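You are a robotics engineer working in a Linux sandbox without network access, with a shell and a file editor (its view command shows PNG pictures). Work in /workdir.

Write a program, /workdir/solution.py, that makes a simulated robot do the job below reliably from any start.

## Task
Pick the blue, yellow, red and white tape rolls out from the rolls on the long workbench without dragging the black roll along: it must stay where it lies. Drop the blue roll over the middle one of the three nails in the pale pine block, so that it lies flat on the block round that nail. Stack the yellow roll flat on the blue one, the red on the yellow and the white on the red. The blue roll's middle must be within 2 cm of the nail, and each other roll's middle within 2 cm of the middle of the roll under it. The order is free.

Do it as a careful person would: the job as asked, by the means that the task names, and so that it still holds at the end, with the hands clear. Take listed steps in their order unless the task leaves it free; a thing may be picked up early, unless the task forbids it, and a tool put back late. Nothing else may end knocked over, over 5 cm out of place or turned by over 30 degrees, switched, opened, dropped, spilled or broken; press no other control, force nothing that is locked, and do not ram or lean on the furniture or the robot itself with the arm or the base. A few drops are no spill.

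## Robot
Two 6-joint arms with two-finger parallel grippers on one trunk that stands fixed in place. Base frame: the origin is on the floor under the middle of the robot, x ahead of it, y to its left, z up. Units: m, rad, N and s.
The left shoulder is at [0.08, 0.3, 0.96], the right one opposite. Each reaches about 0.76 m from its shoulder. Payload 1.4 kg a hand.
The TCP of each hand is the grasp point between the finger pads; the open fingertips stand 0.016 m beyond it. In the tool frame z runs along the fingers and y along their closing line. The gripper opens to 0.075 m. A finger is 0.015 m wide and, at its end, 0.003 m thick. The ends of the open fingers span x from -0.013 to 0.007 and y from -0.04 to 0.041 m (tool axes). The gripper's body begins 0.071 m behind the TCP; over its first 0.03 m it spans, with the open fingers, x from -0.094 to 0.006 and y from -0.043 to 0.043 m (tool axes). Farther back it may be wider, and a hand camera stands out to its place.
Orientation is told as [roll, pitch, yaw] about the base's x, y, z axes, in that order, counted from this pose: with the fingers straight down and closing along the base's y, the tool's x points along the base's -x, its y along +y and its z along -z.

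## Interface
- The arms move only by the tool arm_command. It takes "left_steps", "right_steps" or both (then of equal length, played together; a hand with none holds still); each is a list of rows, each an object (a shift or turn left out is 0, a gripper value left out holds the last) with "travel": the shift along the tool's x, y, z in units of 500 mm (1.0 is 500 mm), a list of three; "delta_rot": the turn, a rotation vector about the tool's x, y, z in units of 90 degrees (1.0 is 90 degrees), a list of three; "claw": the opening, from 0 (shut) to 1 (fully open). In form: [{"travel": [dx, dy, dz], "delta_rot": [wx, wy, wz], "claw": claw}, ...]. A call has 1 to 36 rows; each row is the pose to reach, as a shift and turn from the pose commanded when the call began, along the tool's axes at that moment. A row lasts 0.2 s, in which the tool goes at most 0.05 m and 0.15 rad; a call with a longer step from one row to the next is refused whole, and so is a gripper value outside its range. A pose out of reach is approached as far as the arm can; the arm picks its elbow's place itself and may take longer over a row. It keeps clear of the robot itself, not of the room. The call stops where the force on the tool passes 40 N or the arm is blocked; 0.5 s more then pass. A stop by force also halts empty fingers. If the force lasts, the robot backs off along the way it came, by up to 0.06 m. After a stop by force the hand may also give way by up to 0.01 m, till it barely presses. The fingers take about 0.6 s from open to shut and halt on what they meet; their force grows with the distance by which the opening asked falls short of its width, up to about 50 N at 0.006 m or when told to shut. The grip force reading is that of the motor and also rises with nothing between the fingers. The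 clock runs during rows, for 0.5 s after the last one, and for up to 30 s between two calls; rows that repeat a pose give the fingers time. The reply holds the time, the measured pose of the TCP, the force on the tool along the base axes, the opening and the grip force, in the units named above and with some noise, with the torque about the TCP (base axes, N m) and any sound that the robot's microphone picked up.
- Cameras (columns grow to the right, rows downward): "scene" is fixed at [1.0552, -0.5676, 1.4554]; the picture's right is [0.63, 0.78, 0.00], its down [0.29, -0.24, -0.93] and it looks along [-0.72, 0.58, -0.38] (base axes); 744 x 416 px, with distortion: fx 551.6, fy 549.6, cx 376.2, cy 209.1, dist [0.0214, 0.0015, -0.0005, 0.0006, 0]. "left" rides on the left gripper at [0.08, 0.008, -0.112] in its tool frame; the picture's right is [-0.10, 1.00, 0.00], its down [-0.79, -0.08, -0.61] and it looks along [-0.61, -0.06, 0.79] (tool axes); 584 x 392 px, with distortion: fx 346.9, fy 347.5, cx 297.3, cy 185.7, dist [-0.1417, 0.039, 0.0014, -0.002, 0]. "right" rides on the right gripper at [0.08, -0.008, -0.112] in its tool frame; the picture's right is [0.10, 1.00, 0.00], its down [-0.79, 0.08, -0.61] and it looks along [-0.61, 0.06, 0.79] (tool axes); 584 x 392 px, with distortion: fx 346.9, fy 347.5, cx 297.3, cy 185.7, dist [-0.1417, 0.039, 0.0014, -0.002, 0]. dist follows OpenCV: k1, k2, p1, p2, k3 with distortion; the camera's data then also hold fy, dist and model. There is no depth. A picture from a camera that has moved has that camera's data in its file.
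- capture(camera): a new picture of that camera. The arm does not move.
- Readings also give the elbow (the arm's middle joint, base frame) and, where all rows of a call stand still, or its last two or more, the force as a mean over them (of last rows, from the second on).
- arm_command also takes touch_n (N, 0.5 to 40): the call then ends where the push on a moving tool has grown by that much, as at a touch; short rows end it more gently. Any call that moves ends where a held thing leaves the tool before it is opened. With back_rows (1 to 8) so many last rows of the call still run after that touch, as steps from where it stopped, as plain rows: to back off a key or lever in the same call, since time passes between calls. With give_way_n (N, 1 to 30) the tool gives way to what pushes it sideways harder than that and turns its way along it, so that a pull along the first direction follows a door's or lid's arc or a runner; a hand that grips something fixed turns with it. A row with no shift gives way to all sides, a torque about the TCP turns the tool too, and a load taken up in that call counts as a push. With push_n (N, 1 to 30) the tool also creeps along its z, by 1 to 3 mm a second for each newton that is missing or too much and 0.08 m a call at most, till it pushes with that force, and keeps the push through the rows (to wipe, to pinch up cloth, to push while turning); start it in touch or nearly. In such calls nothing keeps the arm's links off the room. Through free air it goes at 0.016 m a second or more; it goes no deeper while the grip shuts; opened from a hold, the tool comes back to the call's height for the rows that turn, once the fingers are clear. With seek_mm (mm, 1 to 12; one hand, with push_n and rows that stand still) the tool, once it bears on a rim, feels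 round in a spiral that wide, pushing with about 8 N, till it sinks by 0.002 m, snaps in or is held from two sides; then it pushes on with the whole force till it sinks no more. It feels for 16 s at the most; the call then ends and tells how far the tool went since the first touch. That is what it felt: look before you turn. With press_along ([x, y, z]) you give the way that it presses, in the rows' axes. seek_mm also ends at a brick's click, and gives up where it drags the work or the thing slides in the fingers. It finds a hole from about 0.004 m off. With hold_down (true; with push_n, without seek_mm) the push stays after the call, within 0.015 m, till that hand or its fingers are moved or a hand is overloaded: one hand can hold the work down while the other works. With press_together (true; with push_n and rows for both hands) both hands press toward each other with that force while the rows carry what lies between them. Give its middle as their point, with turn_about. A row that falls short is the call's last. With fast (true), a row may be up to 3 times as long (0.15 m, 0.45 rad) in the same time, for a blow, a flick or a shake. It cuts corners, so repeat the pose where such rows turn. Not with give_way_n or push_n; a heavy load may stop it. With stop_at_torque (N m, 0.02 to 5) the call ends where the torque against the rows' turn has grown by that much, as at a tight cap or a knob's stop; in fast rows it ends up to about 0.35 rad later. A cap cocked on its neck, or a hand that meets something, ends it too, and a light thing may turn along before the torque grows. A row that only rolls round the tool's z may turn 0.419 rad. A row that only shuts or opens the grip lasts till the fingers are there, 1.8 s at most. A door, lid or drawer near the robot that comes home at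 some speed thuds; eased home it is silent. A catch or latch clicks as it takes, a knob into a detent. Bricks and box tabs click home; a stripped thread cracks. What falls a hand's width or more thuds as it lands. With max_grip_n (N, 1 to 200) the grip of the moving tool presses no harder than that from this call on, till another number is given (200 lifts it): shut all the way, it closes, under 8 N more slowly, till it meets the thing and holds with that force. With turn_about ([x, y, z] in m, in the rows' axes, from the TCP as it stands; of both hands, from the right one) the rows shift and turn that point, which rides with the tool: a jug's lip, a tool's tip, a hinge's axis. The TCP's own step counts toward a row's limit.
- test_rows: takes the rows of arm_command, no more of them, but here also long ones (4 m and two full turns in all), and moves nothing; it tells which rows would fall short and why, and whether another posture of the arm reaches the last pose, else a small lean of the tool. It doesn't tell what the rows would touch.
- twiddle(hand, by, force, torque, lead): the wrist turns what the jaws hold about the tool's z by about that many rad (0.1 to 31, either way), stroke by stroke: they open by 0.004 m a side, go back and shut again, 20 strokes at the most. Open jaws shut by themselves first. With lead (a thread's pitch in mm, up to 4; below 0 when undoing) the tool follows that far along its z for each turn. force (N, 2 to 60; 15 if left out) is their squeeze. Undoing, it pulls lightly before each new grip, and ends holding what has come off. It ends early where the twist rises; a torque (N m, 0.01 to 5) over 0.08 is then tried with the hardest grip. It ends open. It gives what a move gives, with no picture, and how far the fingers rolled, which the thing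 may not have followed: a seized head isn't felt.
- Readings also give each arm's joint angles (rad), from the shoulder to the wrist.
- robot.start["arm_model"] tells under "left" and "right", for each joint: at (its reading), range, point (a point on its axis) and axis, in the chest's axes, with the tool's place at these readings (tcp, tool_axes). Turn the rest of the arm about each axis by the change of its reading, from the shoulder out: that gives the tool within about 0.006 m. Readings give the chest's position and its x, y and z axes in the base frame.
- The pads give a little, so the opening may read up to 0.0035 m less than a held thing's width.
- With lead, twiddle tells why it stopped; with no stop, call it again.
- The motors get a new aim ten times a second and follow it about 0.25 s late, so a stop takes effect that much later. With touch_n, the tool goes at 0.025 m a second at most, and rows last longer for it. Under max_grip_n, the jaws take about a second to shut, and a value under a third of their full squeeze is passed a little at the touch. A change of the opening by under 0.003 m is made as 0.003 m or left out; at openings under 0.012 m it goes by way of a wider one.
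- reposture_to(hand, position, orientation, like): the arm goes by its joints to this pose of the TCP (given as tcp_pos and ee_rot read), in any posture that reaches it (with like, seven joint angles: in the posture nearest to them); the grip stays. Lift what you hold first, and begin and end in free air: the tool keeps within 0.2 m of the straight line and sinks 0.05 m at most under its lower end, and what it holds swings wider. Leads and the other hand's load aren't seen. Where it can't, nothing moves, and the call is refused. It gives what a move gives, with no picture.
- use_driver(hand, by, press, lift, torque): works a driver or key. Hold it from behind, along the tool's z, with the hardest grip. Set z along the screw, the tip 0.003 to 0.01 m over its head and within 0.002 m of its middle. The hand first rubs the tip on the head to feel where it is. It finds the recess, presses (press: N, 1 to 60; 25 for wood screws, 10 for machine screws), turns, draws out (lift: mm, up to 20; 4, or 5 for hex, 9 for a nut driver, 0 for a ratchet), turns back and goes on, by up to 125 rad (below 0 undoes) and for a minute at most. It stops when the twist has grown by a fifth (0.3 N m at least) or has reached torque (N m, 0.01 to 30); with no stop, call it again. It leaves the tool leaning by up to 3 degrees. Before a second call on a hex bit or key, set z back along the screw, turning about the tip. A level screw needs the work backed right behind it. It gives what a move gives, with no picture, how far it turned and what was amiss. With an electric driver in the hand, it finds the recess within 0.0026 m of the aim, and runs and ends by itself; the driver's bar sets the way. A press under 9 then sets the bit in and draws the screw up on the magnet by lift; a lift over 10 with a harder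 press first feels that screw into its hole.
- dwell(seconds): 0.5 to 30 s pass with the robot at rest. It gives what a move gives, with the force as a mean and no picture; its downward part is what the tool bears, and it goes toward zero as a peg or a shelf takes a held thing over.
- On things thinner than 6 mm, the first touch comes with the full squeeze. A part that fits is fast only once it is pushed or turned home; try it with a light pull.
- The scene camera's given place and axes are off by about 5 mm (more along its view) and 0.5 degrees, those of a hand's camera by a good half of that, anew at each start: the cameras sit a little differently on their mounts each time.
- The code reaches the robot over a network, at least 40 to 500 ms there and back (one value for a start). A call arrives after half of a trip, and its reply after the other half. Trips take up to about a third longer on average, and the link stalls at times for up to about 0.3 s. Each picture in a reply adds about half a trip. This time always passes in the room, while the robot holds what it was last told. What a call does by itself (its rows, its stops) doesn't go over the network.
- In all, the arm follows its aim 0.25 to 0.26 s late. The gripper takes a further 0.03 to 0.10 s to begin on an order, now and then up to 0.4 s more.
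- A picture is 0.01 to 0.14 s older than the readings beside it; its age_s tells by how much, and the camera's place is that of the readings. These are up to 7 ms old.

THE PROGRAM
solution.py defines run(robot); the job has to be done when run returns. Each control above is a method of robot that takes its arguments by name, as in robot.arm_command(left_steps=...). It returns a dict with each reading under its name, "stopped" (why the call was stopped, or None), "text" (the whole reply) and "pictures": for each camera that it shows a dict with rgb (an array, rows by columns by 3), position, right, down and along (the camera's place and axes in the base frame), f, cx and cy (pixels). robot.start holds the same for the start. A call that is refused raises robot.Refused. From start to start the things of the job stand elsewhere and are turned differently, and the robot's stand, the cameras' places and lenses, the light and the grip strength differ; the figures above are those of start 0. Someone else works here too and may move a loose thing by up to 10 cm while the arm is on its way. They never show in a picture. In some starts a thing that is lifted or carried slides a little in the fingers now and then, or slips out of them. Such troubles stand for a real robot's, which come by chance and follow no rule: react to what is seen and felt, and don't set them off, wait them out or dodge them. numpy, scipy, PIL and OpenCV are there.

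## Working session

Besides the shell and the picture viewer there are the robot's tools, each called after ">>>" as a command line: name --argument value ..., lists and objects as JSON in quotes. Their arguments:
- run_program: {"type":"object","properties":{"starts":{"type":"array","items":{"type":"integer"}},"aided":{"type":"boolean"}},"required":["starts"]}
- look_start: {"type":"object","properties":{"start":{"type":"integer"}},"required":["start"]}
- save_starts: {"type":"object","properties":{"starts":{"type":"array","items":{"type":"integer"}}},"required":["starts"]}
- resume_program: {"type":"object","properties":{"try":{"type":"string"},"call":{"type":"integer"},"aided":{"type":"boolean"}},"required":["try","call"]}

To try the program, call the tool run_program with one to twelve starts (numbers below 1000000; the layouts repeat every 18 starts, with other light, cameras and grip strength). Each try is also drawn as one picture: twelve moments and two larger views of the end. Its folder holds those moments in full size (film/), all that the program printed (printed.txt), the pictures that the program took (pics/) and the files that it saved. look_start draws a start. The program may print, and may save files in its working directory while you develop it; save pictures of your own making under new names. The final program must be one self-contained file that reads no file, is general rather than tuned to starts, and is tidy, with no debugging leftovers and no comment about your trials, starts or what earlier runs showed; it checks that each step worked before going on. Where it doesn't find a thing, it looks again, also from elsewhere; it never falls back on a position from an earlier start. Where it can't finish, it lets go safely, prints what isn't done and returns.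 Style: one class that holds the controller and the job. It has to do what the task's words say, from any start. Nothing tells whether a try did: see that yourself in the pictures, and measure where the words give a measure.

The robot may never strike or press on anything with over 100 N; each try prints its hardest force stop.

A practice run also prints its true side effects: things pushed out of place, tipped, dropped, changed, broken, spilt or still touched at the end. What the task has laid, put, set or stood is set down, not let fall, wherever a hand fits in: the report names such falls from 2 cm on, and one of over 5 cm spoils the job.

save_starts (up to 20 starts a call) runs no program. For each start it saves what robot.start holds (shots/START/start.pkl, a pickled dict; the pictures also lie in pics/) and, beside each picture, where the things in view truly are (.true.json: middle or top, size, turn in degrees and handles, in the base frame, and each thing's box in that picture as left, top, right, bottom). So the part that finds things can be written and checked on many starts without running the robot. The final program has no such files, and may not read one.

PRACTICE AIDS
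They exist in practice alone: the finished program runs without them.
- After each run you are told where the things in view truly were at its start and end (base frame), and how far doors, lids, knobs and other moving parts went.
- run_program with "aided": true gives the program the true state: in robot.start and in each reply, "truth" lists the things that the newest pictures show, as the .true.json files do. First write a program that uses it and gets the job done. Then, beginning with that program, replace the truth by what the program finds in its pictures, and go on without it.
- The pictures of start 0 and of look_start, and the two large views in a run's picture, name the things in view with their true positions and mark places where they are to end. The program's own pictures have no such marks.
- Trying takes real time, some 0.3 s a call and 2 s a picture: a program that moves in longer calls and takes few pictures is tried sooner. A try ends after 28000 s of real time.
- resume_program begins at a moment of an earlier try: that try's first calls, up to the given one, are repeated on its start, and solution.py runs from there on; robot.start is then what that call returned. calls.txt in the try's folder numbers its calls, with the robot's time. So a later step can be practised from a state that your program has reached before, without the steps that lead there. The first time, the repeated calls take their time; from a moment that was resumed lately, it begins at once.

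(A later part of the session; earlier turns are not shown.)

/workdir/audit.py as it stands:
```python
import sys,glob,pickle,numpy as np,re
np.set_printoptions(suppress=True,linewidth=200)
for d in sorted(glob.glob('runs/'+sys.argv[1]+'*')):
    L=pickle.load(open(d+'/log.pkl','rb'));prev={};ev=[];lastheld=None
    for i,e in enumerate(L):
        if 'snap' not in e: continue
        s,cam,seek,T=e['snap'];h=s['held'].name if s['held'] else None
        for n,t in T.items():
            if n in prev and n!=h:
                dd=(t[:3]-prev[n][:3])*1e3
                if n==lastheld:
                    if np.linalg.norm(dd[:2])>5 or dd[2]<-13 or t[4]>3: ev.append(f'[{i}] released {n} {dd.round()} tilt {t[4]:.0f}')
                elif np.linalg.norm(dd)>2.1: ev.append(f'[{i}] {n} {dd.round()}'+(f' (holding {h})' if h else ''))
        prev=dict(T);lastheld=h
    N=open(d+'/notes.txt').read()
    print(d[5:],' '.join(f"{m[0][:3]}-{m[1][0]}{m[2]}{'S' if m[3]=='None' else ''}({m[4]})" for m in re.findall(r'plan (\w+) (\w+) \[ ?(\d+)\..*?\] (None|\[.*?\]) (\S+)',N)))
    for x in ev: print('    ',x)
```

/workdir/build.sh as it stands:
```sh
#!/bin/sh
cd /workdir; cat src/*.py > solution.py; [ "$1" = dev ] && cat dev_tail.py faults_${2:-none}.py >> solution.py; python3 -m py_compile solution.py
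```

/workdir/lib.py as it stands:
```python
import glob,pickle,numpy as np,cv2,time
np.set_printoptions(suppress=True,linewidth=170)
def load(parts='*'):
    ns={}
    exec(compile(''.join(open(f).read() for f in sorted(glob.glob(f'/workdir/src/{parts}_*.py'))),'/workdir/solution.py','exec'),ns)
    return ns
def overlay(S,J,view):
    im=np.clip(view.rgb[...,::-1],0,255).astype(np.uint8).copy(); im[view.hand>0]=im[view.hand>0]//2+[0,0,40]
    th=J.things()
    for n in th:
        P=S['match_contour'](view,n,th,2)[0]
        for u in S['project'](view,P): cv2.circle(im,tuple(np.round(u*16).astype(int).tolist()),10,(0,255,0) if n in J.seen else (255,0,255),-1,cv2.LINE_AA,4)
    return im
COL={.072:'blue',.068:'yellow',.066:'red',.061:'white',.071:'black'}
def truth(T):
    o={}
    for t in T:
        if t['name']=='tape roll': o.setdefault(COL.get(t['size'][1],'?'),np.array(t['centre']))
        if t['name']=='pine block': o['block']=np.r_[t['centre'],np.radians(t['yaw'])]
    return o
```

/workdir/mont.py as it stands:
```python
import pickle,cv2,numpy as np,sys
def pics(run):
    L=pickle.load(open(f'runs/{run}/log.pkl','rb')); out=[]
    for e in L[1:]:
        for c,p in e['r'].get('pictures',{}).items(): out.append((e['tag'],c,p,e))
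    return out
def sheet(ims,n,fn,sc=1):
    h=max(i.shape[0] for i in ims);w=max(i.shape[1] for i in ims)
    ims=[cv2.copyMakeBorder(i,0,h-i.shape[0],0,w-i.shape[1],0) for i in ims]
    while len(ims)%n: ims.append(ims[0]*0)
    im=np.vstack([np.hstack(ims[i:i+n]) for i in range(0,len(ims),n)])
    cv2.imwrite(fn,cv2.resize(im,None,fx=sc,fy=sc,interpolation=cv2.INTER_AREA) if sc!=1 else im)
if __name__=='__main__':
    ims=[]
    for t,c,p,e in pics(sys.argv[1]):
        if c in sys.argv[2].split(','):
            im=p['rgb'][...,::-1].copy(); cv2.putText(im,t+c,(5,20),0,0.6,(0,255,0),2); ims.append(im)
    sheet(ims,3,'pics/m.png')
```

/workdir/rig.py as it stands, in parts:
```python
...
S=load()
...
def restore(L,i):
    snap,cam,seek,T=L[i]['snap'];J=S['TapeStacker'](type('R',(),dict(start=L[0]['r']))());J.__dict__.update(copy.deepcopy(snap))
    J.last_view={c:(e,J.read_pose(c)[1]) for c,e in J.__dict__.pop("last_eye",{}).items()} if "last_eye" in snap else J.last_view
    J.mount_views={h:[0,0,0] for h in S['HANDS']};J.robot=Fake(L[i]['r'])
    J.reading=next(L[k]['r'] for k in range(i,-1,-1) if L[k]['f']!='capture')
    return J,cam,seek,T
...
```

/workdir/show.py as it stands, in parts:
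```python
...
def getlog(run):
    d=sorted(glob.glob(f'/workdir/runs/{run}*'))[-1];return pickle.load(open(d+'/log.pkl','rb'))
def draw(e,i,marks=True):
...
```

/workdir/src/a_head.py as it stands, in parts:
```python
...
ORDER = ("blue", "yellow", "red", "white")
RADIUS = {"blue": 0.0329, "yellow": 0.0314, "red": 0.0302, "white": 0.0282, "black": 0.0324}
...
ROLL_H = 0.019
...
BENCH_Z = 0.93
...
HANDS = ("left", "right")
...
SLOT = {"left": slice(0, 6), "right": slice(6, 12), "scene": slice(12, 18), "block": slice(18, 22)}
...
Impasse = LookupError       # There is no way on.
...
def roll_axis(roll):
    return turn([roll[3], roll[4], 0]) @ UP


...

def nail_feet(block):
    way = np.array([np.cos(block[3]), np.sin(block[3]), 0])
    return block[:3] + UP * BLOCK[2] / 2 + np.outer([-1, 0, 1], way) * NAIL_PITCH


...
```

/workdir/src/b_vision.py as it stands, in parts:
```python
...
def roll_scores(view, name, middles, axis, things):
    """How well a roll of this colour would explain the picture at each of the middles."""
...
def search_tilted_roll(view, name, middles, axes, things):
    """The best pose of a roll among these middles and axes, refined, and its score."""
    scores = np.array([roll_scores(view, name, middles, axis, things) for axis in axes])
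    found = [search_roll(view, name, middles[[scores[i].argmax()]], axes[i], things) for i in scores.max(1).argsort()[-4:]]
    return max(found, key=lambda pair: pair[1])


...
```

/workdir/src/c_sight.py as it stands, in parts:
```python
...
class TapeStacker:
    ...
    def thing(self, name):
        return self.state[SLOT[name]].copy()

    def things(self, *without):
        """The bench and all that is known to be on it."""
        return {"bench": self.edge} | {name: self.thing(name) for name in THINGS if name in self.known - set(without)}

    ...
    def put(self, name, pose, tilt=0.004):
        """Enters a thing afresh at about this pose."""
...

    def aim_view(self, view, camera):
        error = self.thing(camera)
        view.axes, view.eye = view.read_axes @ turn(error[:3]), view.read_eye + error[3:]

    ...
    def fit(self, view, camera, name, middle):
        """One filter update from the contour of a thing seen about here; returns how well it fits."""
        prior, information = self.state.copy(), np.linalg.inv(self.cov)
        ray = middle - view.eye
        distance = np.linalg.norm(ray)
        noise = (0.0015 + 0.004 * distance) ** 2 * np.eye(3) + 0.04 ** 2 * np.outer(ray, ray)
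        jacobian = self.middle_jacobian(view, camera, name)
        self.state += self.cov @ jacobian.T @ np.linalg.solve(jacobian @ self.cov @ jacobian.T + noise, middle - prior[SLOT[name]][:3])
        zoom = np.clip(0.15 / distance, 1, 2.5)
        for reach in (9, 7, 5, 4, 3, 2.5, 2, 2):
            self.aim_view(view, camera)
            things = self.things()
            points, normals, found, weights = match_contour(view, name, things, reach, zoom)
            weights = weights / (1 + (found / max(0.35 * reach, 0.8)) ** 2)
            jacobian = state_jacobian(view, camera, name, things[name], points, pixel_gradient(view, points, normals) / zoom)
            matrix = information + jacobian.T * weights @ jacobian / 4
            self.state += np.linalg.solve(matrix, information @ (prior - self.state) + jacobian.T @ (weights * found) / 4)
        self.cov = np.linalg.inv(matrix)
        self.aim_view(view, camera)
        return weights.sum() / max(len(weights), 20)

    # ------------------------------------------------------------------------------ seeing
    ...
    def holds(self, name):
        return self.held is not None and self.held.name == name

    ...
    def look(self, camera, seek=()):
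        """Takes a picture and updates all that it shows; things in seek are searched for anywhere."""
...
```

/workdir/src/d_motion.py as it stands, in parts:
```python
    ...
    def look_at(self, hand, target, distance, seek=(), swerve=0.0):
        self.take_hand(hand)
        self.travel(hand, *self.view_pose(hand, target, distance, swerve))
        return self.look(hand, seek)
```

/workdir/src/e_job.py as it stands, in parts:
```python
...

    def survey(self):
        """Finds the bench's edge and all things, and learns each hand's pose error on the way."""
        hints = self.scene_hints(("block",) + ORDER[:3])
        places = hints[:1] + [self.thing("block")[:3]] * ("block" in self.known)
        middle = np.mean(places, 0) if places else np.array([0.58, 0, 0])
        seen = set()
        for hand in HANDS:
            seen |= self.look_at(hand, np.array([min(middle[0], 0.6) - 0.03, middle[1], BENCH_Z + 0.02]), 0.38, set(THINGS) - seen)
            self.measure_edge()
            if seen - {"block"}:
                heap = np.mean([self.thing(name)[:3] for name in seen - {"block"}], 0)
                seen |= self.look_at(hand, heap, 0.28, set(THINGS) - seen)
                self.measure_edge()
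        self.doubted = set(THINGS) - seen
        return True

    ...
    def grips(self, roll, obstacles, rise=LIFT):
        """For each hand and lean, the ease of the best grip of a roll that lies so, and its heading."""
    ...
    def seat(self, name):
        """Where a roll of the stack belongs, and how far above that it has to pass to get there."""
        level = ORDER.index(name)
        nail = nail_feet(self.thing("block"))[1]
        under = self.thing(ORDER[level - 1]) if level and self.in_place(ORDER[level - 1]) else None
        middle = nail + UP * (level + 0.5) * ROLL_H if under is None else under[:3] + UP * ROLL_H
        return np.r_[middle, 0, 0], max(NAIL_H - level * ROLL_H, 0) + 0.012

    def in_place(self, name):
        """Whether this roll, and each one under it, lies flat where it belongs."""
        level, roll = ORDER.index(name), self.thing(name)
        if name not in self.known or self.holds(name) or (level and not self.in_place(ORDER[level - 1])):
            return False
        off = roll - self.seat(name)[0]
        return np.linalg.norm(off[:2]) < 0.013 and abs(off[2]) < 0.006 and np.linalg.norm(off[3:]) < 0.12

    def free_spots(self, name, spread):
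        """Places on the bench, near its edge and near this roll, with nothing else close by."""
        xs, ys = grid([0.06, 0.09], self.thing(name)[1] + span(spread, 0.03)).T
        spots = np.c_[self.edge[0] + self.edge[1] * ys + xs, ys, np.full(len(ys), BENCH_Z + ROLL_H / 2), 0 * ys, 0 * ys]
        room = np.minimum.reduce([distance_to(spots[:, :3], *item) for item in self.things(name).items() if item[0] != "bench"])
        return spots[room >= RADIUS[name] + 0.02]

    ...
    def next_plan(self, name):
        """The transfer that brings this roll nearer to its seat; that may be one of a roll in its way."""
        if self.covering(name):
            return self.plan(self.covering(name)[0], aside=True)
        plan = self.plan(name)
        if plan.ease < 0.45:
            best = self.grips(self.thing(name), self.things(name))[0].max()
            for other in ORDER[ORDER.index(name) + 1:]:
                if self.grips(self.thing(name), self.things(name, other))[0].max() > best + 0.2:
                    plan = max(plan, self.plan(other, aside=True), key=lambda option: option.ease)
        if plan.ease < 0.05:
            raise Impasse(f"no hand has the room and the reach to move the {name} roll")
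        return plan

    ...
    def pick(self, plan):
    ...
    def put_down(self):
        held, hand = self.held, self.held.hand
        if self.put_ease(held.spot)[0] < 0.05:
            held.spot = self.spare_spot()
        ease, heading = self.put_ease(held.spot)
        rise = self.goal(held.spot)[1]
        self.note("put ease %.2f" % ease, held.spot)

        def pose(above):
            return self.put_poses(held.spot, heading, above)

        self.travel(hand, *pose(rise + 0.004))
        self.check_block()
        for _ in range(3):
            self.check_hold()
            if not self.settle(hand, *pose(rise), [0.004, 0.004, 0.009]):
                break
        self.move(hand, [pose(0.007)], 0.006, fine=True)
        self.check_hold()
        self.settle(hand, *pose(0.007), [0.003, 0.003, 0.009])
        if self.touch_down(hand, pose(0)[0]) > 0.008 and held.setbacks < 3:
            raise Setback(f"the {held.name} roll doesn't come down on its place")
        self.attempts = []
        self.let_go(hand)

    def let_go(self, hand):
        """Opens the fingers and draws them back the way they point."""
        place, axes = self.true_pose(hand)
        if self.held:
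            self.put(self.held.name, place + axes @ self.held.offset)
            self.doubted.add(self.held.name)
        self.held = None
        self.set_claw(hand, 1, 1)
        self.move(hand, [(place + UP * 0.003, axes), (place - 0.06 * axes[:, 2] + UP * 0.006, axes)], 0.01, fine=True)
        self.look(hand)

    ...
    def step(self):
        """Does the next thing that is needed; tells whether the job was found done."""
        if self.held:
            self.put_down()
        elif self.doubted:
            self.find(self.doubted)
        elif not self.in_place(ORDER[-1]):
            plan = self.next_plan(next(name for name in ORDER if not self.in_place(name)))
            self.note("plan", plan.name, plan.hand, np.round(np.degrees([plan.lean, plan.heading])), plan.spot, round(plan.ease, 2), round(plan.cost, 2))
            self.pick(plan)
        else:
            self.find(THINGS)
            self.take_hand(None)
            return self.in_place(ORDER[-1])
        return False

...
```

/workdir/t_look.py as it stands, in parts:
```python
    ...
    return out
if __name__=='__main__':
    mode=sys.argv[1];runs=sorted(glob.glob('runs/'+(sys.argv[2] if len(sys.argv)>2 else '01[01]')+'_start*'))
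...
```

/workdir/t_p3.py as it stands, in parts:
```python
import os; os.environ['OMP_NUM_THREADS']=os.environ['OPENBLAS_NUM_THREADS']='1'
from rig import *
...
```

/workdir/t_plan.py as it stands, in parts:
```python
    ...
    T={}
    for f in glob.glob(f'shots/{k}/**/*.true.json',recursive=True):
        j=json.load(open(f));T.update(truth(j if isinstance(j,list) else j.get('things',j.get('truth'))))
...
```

```bash
cd /workdir && tail -5 runs/015_start102/notes.txt | cut -c1-220; tail -7 runs/015_start104/notes.txt | cut -c1-220; python3 audit.py 015 | cut -c1-200; python3 - <<'E'
from show import *
ims=[]
for r in ('015_start102','015_start104','015_start106'):
    L=getlog(r);idx=[i for i,e in enumerate(L) if e['f']=='capture' and 'dbg' in e]
    ims+=[draw(L[i],i) for i in idx[-2:]];print([v for v in L[idx[-1]].get('snap',[0,0,0,{}])[3].items()])
sheet(ims,3,'pics/m.png',.8)
E
```

```text
[31]   cmd r 5 t45 lag [ 1.4 -2.4 -1.7] F [ 0. -2. -4.] op 0.0746 0.0 tcp [ 0.4454 -0.0245  1.1027] 
[32] look r blu:u100/100/12,e33/100/0,n33/100/27,a34/100/24,t76/100/64 yel:u100/100/76 bla:u100/57/78 whi:u100/45/48,e36/45/49,n36/45/52 red!:u100/28/32,e0/28/0 blo:u100/25/70
[32]    err blo[  1 -10   0] blu[ 42  18 -27] yel[ 0 -9  0] red[ 0 -9  0] whi[  0 -10   1] bla[ 0 -9  0] cam [-2.8 -2.   1.3] [-14.  -5.   3.]
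[32] travel right 16 room 0.091 slack 0.031
[33]   cmd r 15 t50 lag [ 2.1 -4.9 -4.4] F [-3.  2. -5.] op 0.0746 0.0 tcp [ 0.3819 -0.305   1.1056] 
[119]   cmd l 10 t174 lag [ 6.  -1.6 -0.9] F [ 5. -2.  5.] op 0.075 0.0 tcp [0.3859 0.2983 1.1091] 
[119] travel right 17 room 0.106 slack 0.027
[120]   cmd r 16 t178 lag [ 0.  -2.4  1.2] F [-6. -6. -7.] op 0.075 0.1 tcp [ 0.4514 -0.004   1.1104] 
[121] look r yel:u100/100/95 red:u100/100/12,e-3/100/0,n-3/100/0,a84/100/89 whi:u100/87/83 bla:u100/87/75 blu:u100/51/93 blo:u100/46/52,e93/46/52
[121]    err blo[ 4 -2  0] blu[ 4 -2  1] yel[ 4 -2  0] red[15  8 -5] whi[6 0 0] bla[ 6 -4  0] cam [ 1.5  0.3 -2.3] [11. -3. -2.]
[121] travel right 17 room 0.109 slack 0.028
[122]   cmd r 16 t185 lag [ 3.4  0.6 -1.3] F [0. 2. 1.] op 0.075 0.1 tcp [ 0.3833 -0.2995  1.1087] 
015_start101 blu-l50S(0.99) blu-l38(0.66) blu-l50S(0.99) yel-l50S(0.9) red-l50S(0.81) whi-l40(0.91) whi-l30(0.89) whi-l55S(0.98)
     [56] released blue [-17. -55. -34.] tilt 47
     [56] yellow [-1.  4.  0.]
     [56] white [0. 4. 0.]
     [72] block [3. 0. 0.] (holding blue)
     [180] released white [ -4.  -2. -19.] tilt 0
     [213] released white [ -8.   1. -12.] tilt 0
015_start102 blu-r58S(0.97)
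     [30] released blue [ 11. -68. -37.] tilt 39
015_start103 blu-r58S(0.97) yel-r55S(0.95) yel-l65S(0.9) red-l42(1.0) red-r50S(0.99) whi-r50S(0.99) whi-r58S(0.95)
     [25] yellow [7. 4. 0.] (holding blue)
     [52] released yellow [ -4. -80. -28.] tilt 159
     [52] red [2. 1. 0.]
     [52] white [1. 7. 0.]
     [85] released yellow [ 5. -4. -9.] tilt 180
     [97] white [-4. -1.  0.] (holding red)
     [150] released white [-24. -65. -21.] tilt 0
015_start104 blu-l48S(0.99) blu-l58S(0.97) yel-l48S(0.91) yel-l58S(0.94) red-l50S(0.81)
     [31] released blue [ -2. -19. -16.] tilt 0
     [75] released yellow [-17.  10. -17.] tilt 0
     [98] released yellow [ -1.   0. -16.] tilt 0
     [116] released red [ 58. 147. -11.] tilt 0
     [116] black [-2.  4.  0.]
015_start105 blu-l58S(0.97) yel-r60S(0.96) yel-l58S(0.97) red-l40(0.99) red-l60S(0.75) whi-l42(0.93) whi-r58S(0.89)
     [36] released blue [-4.  3. -1.] tilt 0
     [54] blue [ 1. -3.  0.]
     [54] released yellow [   8. -149.   36.] tilt 24
     [94] released red [-62. 119. -21.] tilt 0
     [143] released white [  0.   0. -20.] tilt 0
015_start106 blu-r58S(0.97) yel-r55S(0.96)
     [55] released yellow [  372. -1213.  -970.] tilt 180
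015_start8116 blu-r60S(0.97) yel-r58S(0.96) yel-r50S(0.98) red-l53(0.55) red-r65S(0.46) whi-r53S(0.98)
     [31] released blue [  -1. -199.    4.] tilt 0
     [51] released yellow [  1. -35. -18.] tilt 0
     [51] white [-1. -2.  0.]
     [104] released red [ -1.   2. -15.] tilt 0
015_start9010 blu-l45S(1.0) blu-l55S(0.98) yel-l45S(0.91) yel-r55S(0.91) red-l35(0.97) red-l45S(0.99) whi-l50S(0.94) whi-l58S(0.96)
     [46] released blue [ -14. -157.    3.] tilt 0
     [86] released yellow [-80. -41. -40.] tilt 180
     [111] released yellow [ 0.  0. -7.] tilt 180
     [131] released red [-83. 122. -23.] tilt 0
     [172] released white [-14. -20. -16.] tilt 0
[('blue', array([  0.573,   0.02 ,   0.957, 163.   ,  39.   ])), ('block', array([  0.562,  -0.111,   0.96 , 119.   ,   0.   ])), ('yellow', array([   0.556,    0.08 ,    0.958, -179.   ,    0.   ])), ('red', array([   0.605,    0.066,    0.939, -179.   ,    0.   ])), ('white', array([   0.549,    0.056,    0.939, -179.   ,    0.   ])), ('black', array([   0.57 ,    0.13 ,    0.939, -180.   ,    0.   ]))]
[('blue', array([  0.561,   0.026,   0.999, 155.   ,   0.   ])), ('block', array([  0.554,   0.028,   0.96 , -32.   ,   0.   ])), ('yellow', array([  0.564,   0.025,   1.018, 126.   ,   0.   ])), ('red', array([ 0.662,  0.364,  0.939, 42.   ,  0.   ])), ('white', array([   0.547,    0.206,    0.939, -178.   ,    0.   ])), ('black', array([   0.568,    0.284,    0.939, -173.   ,    0.   ]))]
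[('blue', array([  0.61 ,  -0.163,   0.999, 163.   ,   0.   ])), ('block', array([   0.612,   -0.161,    0.96 , -123.   ,    0.   ])), ('yellow', array([  0.975,  -1.184,   0.009,  87.   , 180.   ])), ('red', array([   0.654,    0.015,    0.939, -180.   ,    0.   ])), ('white', array([   0.599,    0.005,    0.939, -180.   ,    0.   ])), ('black', array([  0.62 ,   0.08 ,   0.939, 180.   ,   0.   ]))]
```

View /workdir/pics/m.png

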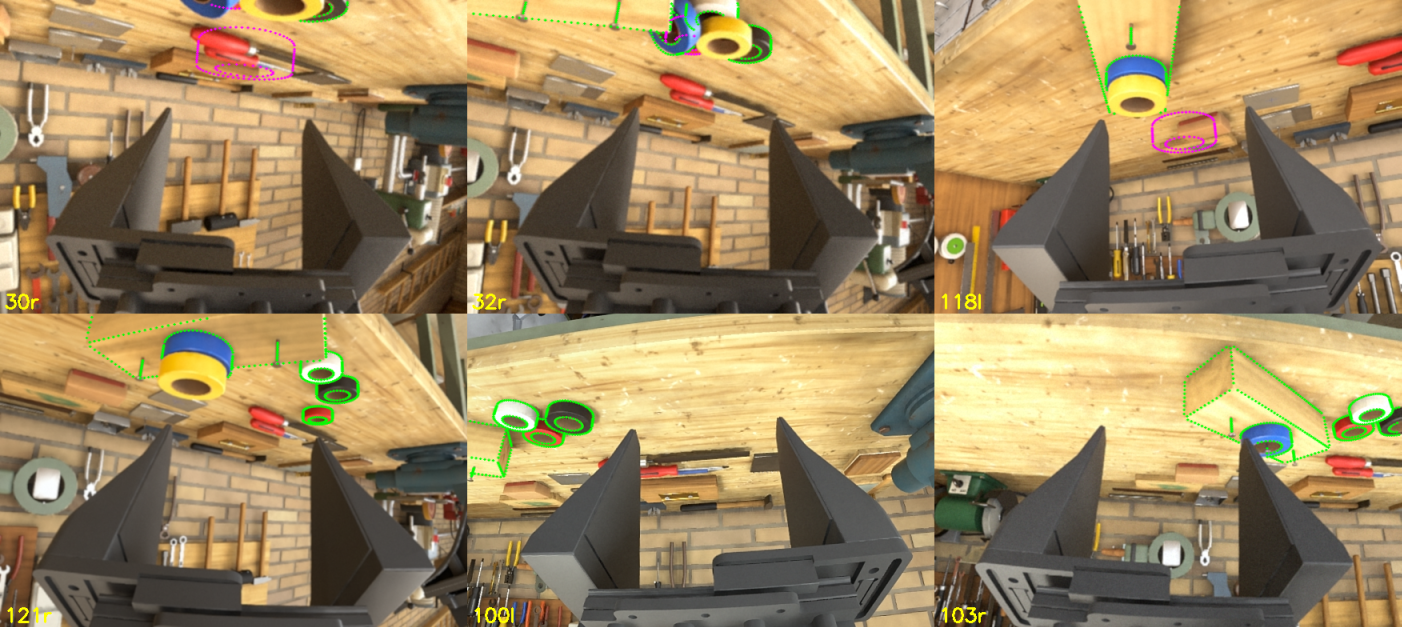

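```bash
cd /workdir && python3 - <<'E'
def sub(p,a,b):
    s=open(p).read();assert s.count(a)==1,(p,a);open(p,'w').write(s.replace(a,b))
sub('src/a_head.py','''def nail_feet(''','''def resting_height(name, axis):
    """The height of a roll's middle where it touches the bench with its axis so."""
    return BENCH_Z + abs(axis[2]) * ROLL_H / 2 + np.hypot(axis[0], axis[1]) * RADIUS[name]


def nail_feet(''')
sub('src/b_vision.py','''    scores = np.array([roll_scores(view, name, middles, axis, things) for axis in axes])
''','''    scores = np.array([roll_scores(view, name, middles, axis, things)
                       - (middles[:, 2] < resting_height(name, axis) - 0.007) for axis in axes])
''')
sub('src/c_sight.py','''    def aim_view(''','''    def keep_above_bench(self, name):
        """Corrects the filter where it has a roll sunk into the bench."""
        roll, z = self.thing(name), SLOT[name].start + 2
        depth = resting_height(name, roll_axis(roll)) - roll[2]
        if depth > 0.001:
            gain = self.cov[z] / (self.cov[z, z] + 0.001 ** 2)
            self.state += gain * depth
            self.cov -= np.outer(gain, self.cov[z])

    def aim_view(''')
sub('src/c_sight.py','''        self.cov = np.linalg.inv(matrix)
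''','''        self.cov = np.linalg.inv(matrix)
        if name in RADIUS and not self.holds(name):
            self.keep_above_bench(name)
''')
E
./build.sh dev; cat > t_x.py <<'E'
from rig import *
np.set_printoptions(suppress=True,linewidth=200,precision=3)
for run,i,n in (('015_start102',32,'blue'),('015_start104',121,'red'),('015_start101',58,'blue'),('015_start105',54,'yellow')):
    L=getlog(run);i=next(k for k in range(i,999) if 'snap' in L[k]);J,cam,seek,T=restore(L,i);t=time.time();J.look(cam,seek)
    print(run,i,seek,'%.1fs'%(time.time()-t),J.thing(n),T[n],[(x[0],x[1],x[4]) for x in J.sighted[n]],np.sqrt(np.diag(J.cov)[S['SLOT'][n]]))
    e,h=J.grips(J.thing(n),J.things(n));print(e.max(1),np.degrees(S['LEANS'][e.argmax(1)]))
    try: print(J.next_plan(n))
    except Exception as x: print(x)
E
python3 t_x.py
```

```text
015_start102 32 {'blue'} 0.8s [0.566 0.008 0.961 0.835 0.087] [  0.573   0.02    0.957 163.     39.   ] [('u', 1, np.float64(0.12419939003715064)), ('e', np.float64(0.33), None), ('n', np.float64(0.33), np.float64(0.27192597688105247)), ('a', np.float64(0.34), np.float64(0.24394890351555443)), ('t', np.float64(0.61), np.float64(0.7446767506824136))] [0.005 0.005 0.001 0.048 0.035]
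[-0.895 -2.607] [82.5 30. ]
no hand has the room and the reach to move the blue roll
015_start104 121 {'red'} 0.6s [ 0.671  0.363  0.939 -0.     0.   ] [ 0.662  0.364  0.939 42.     0.   ] [('u', 1, np.float64(0.11743357164399813)), ('e', np.float64(-0.03), None), ('n', np.float64(-0.03), None), ('a', np.float64(0.84), np.float64(0.8948002860056129))] [0.005 0.006 0.001 0.004 0.004]
[ 1.    -5.926] [47.5 82.5]
namespace(name='red', hand='left', lean=np.float64(0.9162978572970231), heading=np.float64(0.10375442070526905), spot=None, ease=np.float64(0.8936561353914168), cost=np.float64(0.011309017539888685))
015_start101 58 {'blue'} 1.0s [ 0.538  0.134  0.96   0.731 -0.329] [  0.537   0.134   0.959 177.     47.   ] [('u', 1, np.float64(0.06899409600430864)), ('e', np.float64(0.38), None), ('n', np.float64(0.38), np.float64(0.26053859011373554)), ('a', np.float64(0.6), np.float64(0.3206569731881083)), ('t', np.float64(0.85), np.float64(0.9113712612933974))] [0.005 0.004 0.001 0.019 0.026]
[ 0.921 -2.232] [45. 80.]
namespace(name='blue', hand='left', lean=np.float64(1.0035643198967394), heading=np.float64(-1.2066684640106844), spot=None, ease=np.float64(0.874643568010326), cost=np.float64(0.015714235041181777))
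015_start105 54 set() 0.1s [ 0.554 -0.034  1.052  0.     0.   ] [  0.558  -0.019   1.011 165.     24.   ] [('u', 1, np.float64(0.1180090154177074)), ('e', np.float64(0.12), None), ('n', np.float64(0.12), None)] [0.03  0.03  0.03  0.004 0.004]
[1. 1.] [57.5 55. ]
namespace(name='yellow', hand='left', lean=np.float64(1.0035643198967394), heading=np.float64(-0.5949032538683456), spot=None, ease=np.float64(0.974643568010326), cost=np.float64(0.0006429486432469613))
```

```bash
cd /workdir && cat > t_mv.py <<'E'
import os; os.environ['OMP_NUM_THREADS']=os.environ['OPENBLAS_NUM_THREADS']='1'
from rig import *
from multiprocessing import Pool
import json
SL=S['SLOT']
def world(k):
    st=pickle.load(open(f'shots/{k}/start.pkl','rb'));J=S['TapeStacker'](type('R',(),dict(start=st))());T={}
    for f in glob.glob(f'shots/{k}/**/*.true.json',recursive=True):
        j=json.load(open(f));T.update(truth(j if isinstance(j,list) else j.get('things',j.get('truth'))))
    off=(T['blue']-[.56,.088,.977])*[1,1,0];J.put('block',T['block']);J.edge=np.array([.462+off[0],0])
    for n,p in dict(blue=(.56,.088,.9775),yellow=(.555,.08,.9585),red=(.604,.065,.9395),white=(.549,.055,.9395),black=(.57,.13,.9395)).items(): J.put(n,np.array(p)+off)
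    return J
def play(J):
    o=[];worst=1
    for _ in range(12):
        todo=[n for n in S['ORDER'] if not J.in_place(n)]
        if not todo: return worst,o
        try: p=J.next_plan(todo[0])
        except LookupError: return -1,o+['!'+todo[0]]
        o.append(p.name[0]+p.hand[0].upper()+'*'*(p.spot is not None));worst=min(worst,p.ease);J.state[SL[p.name]]=J.seat(p.name)[0] if p.spot is None else p.spot
    return -2,o
def go(a):
    what,seed=a;rng=np.random.default_rng(seed);k=seed%18;J=world(k)
    while 1:
        t=rng.uniform(0,7);d=rng.uniform(.03,.1)*np.array([np.cos(t),np.sin(t)]);p=J.thing(what);p[:2]+=d
        if what=='block':
            if min(S['distance_to'](J.thing(n)[:3],'block',p) for n in S['RADIUS'])>.045 and p[0]>J.edge[0]+.06: break
        else:
            p[2]=.9395
            if min(S['distance_to'](p[:3],n,t) for n,t in J.things(what).items() if n!='bench')>.04 and p[0]>J.edge[0]+.04: break
    J.state[SL[what]]=p;w,o=play(J);return k,p[:2].round(3),round(w,2),' '.join(o)
if __name__=='__main__':
  for what in sys.argv[2:]:
    R=Pool(2).map(go,[(what,s) for s in range(int(sys.argv[1]))],1);w=np.array([r[2] for r in R])
    print(what,len(R),'fail',(w<0).sum(),'<.3',(w<.3).sum());[print('  ',*r) for r in R if r[2]<.3]
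E
time python3 t_mv.py 54 blue block
```

```text
blue 54 fail 2 <.3 7
   2 [0.699 0.121] 0.11 bL* bL yR rL* rR wR
   5 [0.704 0.121] 0.24 bL* bL yR rL* rR wL* wR
   16 [0.7   0.079] -1 !blue
   16 [0.702 0.075] -1 !blue
   2 [0.699 0.122] 0.12 bL* bL yR rL* rR wR
   5 [0.699 0.125] 0.26 bL* bR yR rL* rR wL* wR
   16 [0.698 0.081] 0.13 bL* bR yR rL* rR wR
block 54 fail 0 <.3 0
real	1m58.897s
user	3m33.274s
sys	0m20.341s
```

```bash
cd /workdir && python3 - <<'E'
def sub(p,a,b):
    s=open(p).read();assert s.count(a)==1,(p,a);open(p,'w').write(s.replace(a,b))
p='src/e_job.py'
sub(p,'''        if plan.ease < 0.05:
            raise Impasse(f"no hand has the room and the reach to move the {name} roll")
''','')
sub(p,'''            plan = self.next_plan(next(name for name in ORDER if not self.in_place(name)))
''','''            name = next(name for name in ORDER if not self.in_place(name))
            plan = self.next_plan(name)
''')
sub(p,'''            self.pick(plan)
''','''            if plan.ease < 0.3 and not self.studied:
                self.study(name)
            elif plan.ease < 0.05:
                raise Impasse(f"no hand has the room and the reach to move the {name} roll")
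            else:
                self.pick(plan)
''')
sub(p,'''    def survey(self):''','''    def study(self, name):
        """Looks closely at a roll with each hand that is near enough."""
        for hand in HANDS:
            if np.linalg.norm(self.thing(name)[:3] - self.base[hand]) < 0.8:
                self.look_at(hand, self.thing(name)[:3], 0.22, {name})
        self.studied = True

    def survey(self):''')
sub(p,'''        self.held = None
        self.set_claw''','''        self.held, self.studied = None, False
        self.set_claw''')
sub('src/c_sight.py','        self.attempts = []\n','        self.attempts, self.studied = [], False\n')
E
./build.sh dev
```

```text
(no output)
```

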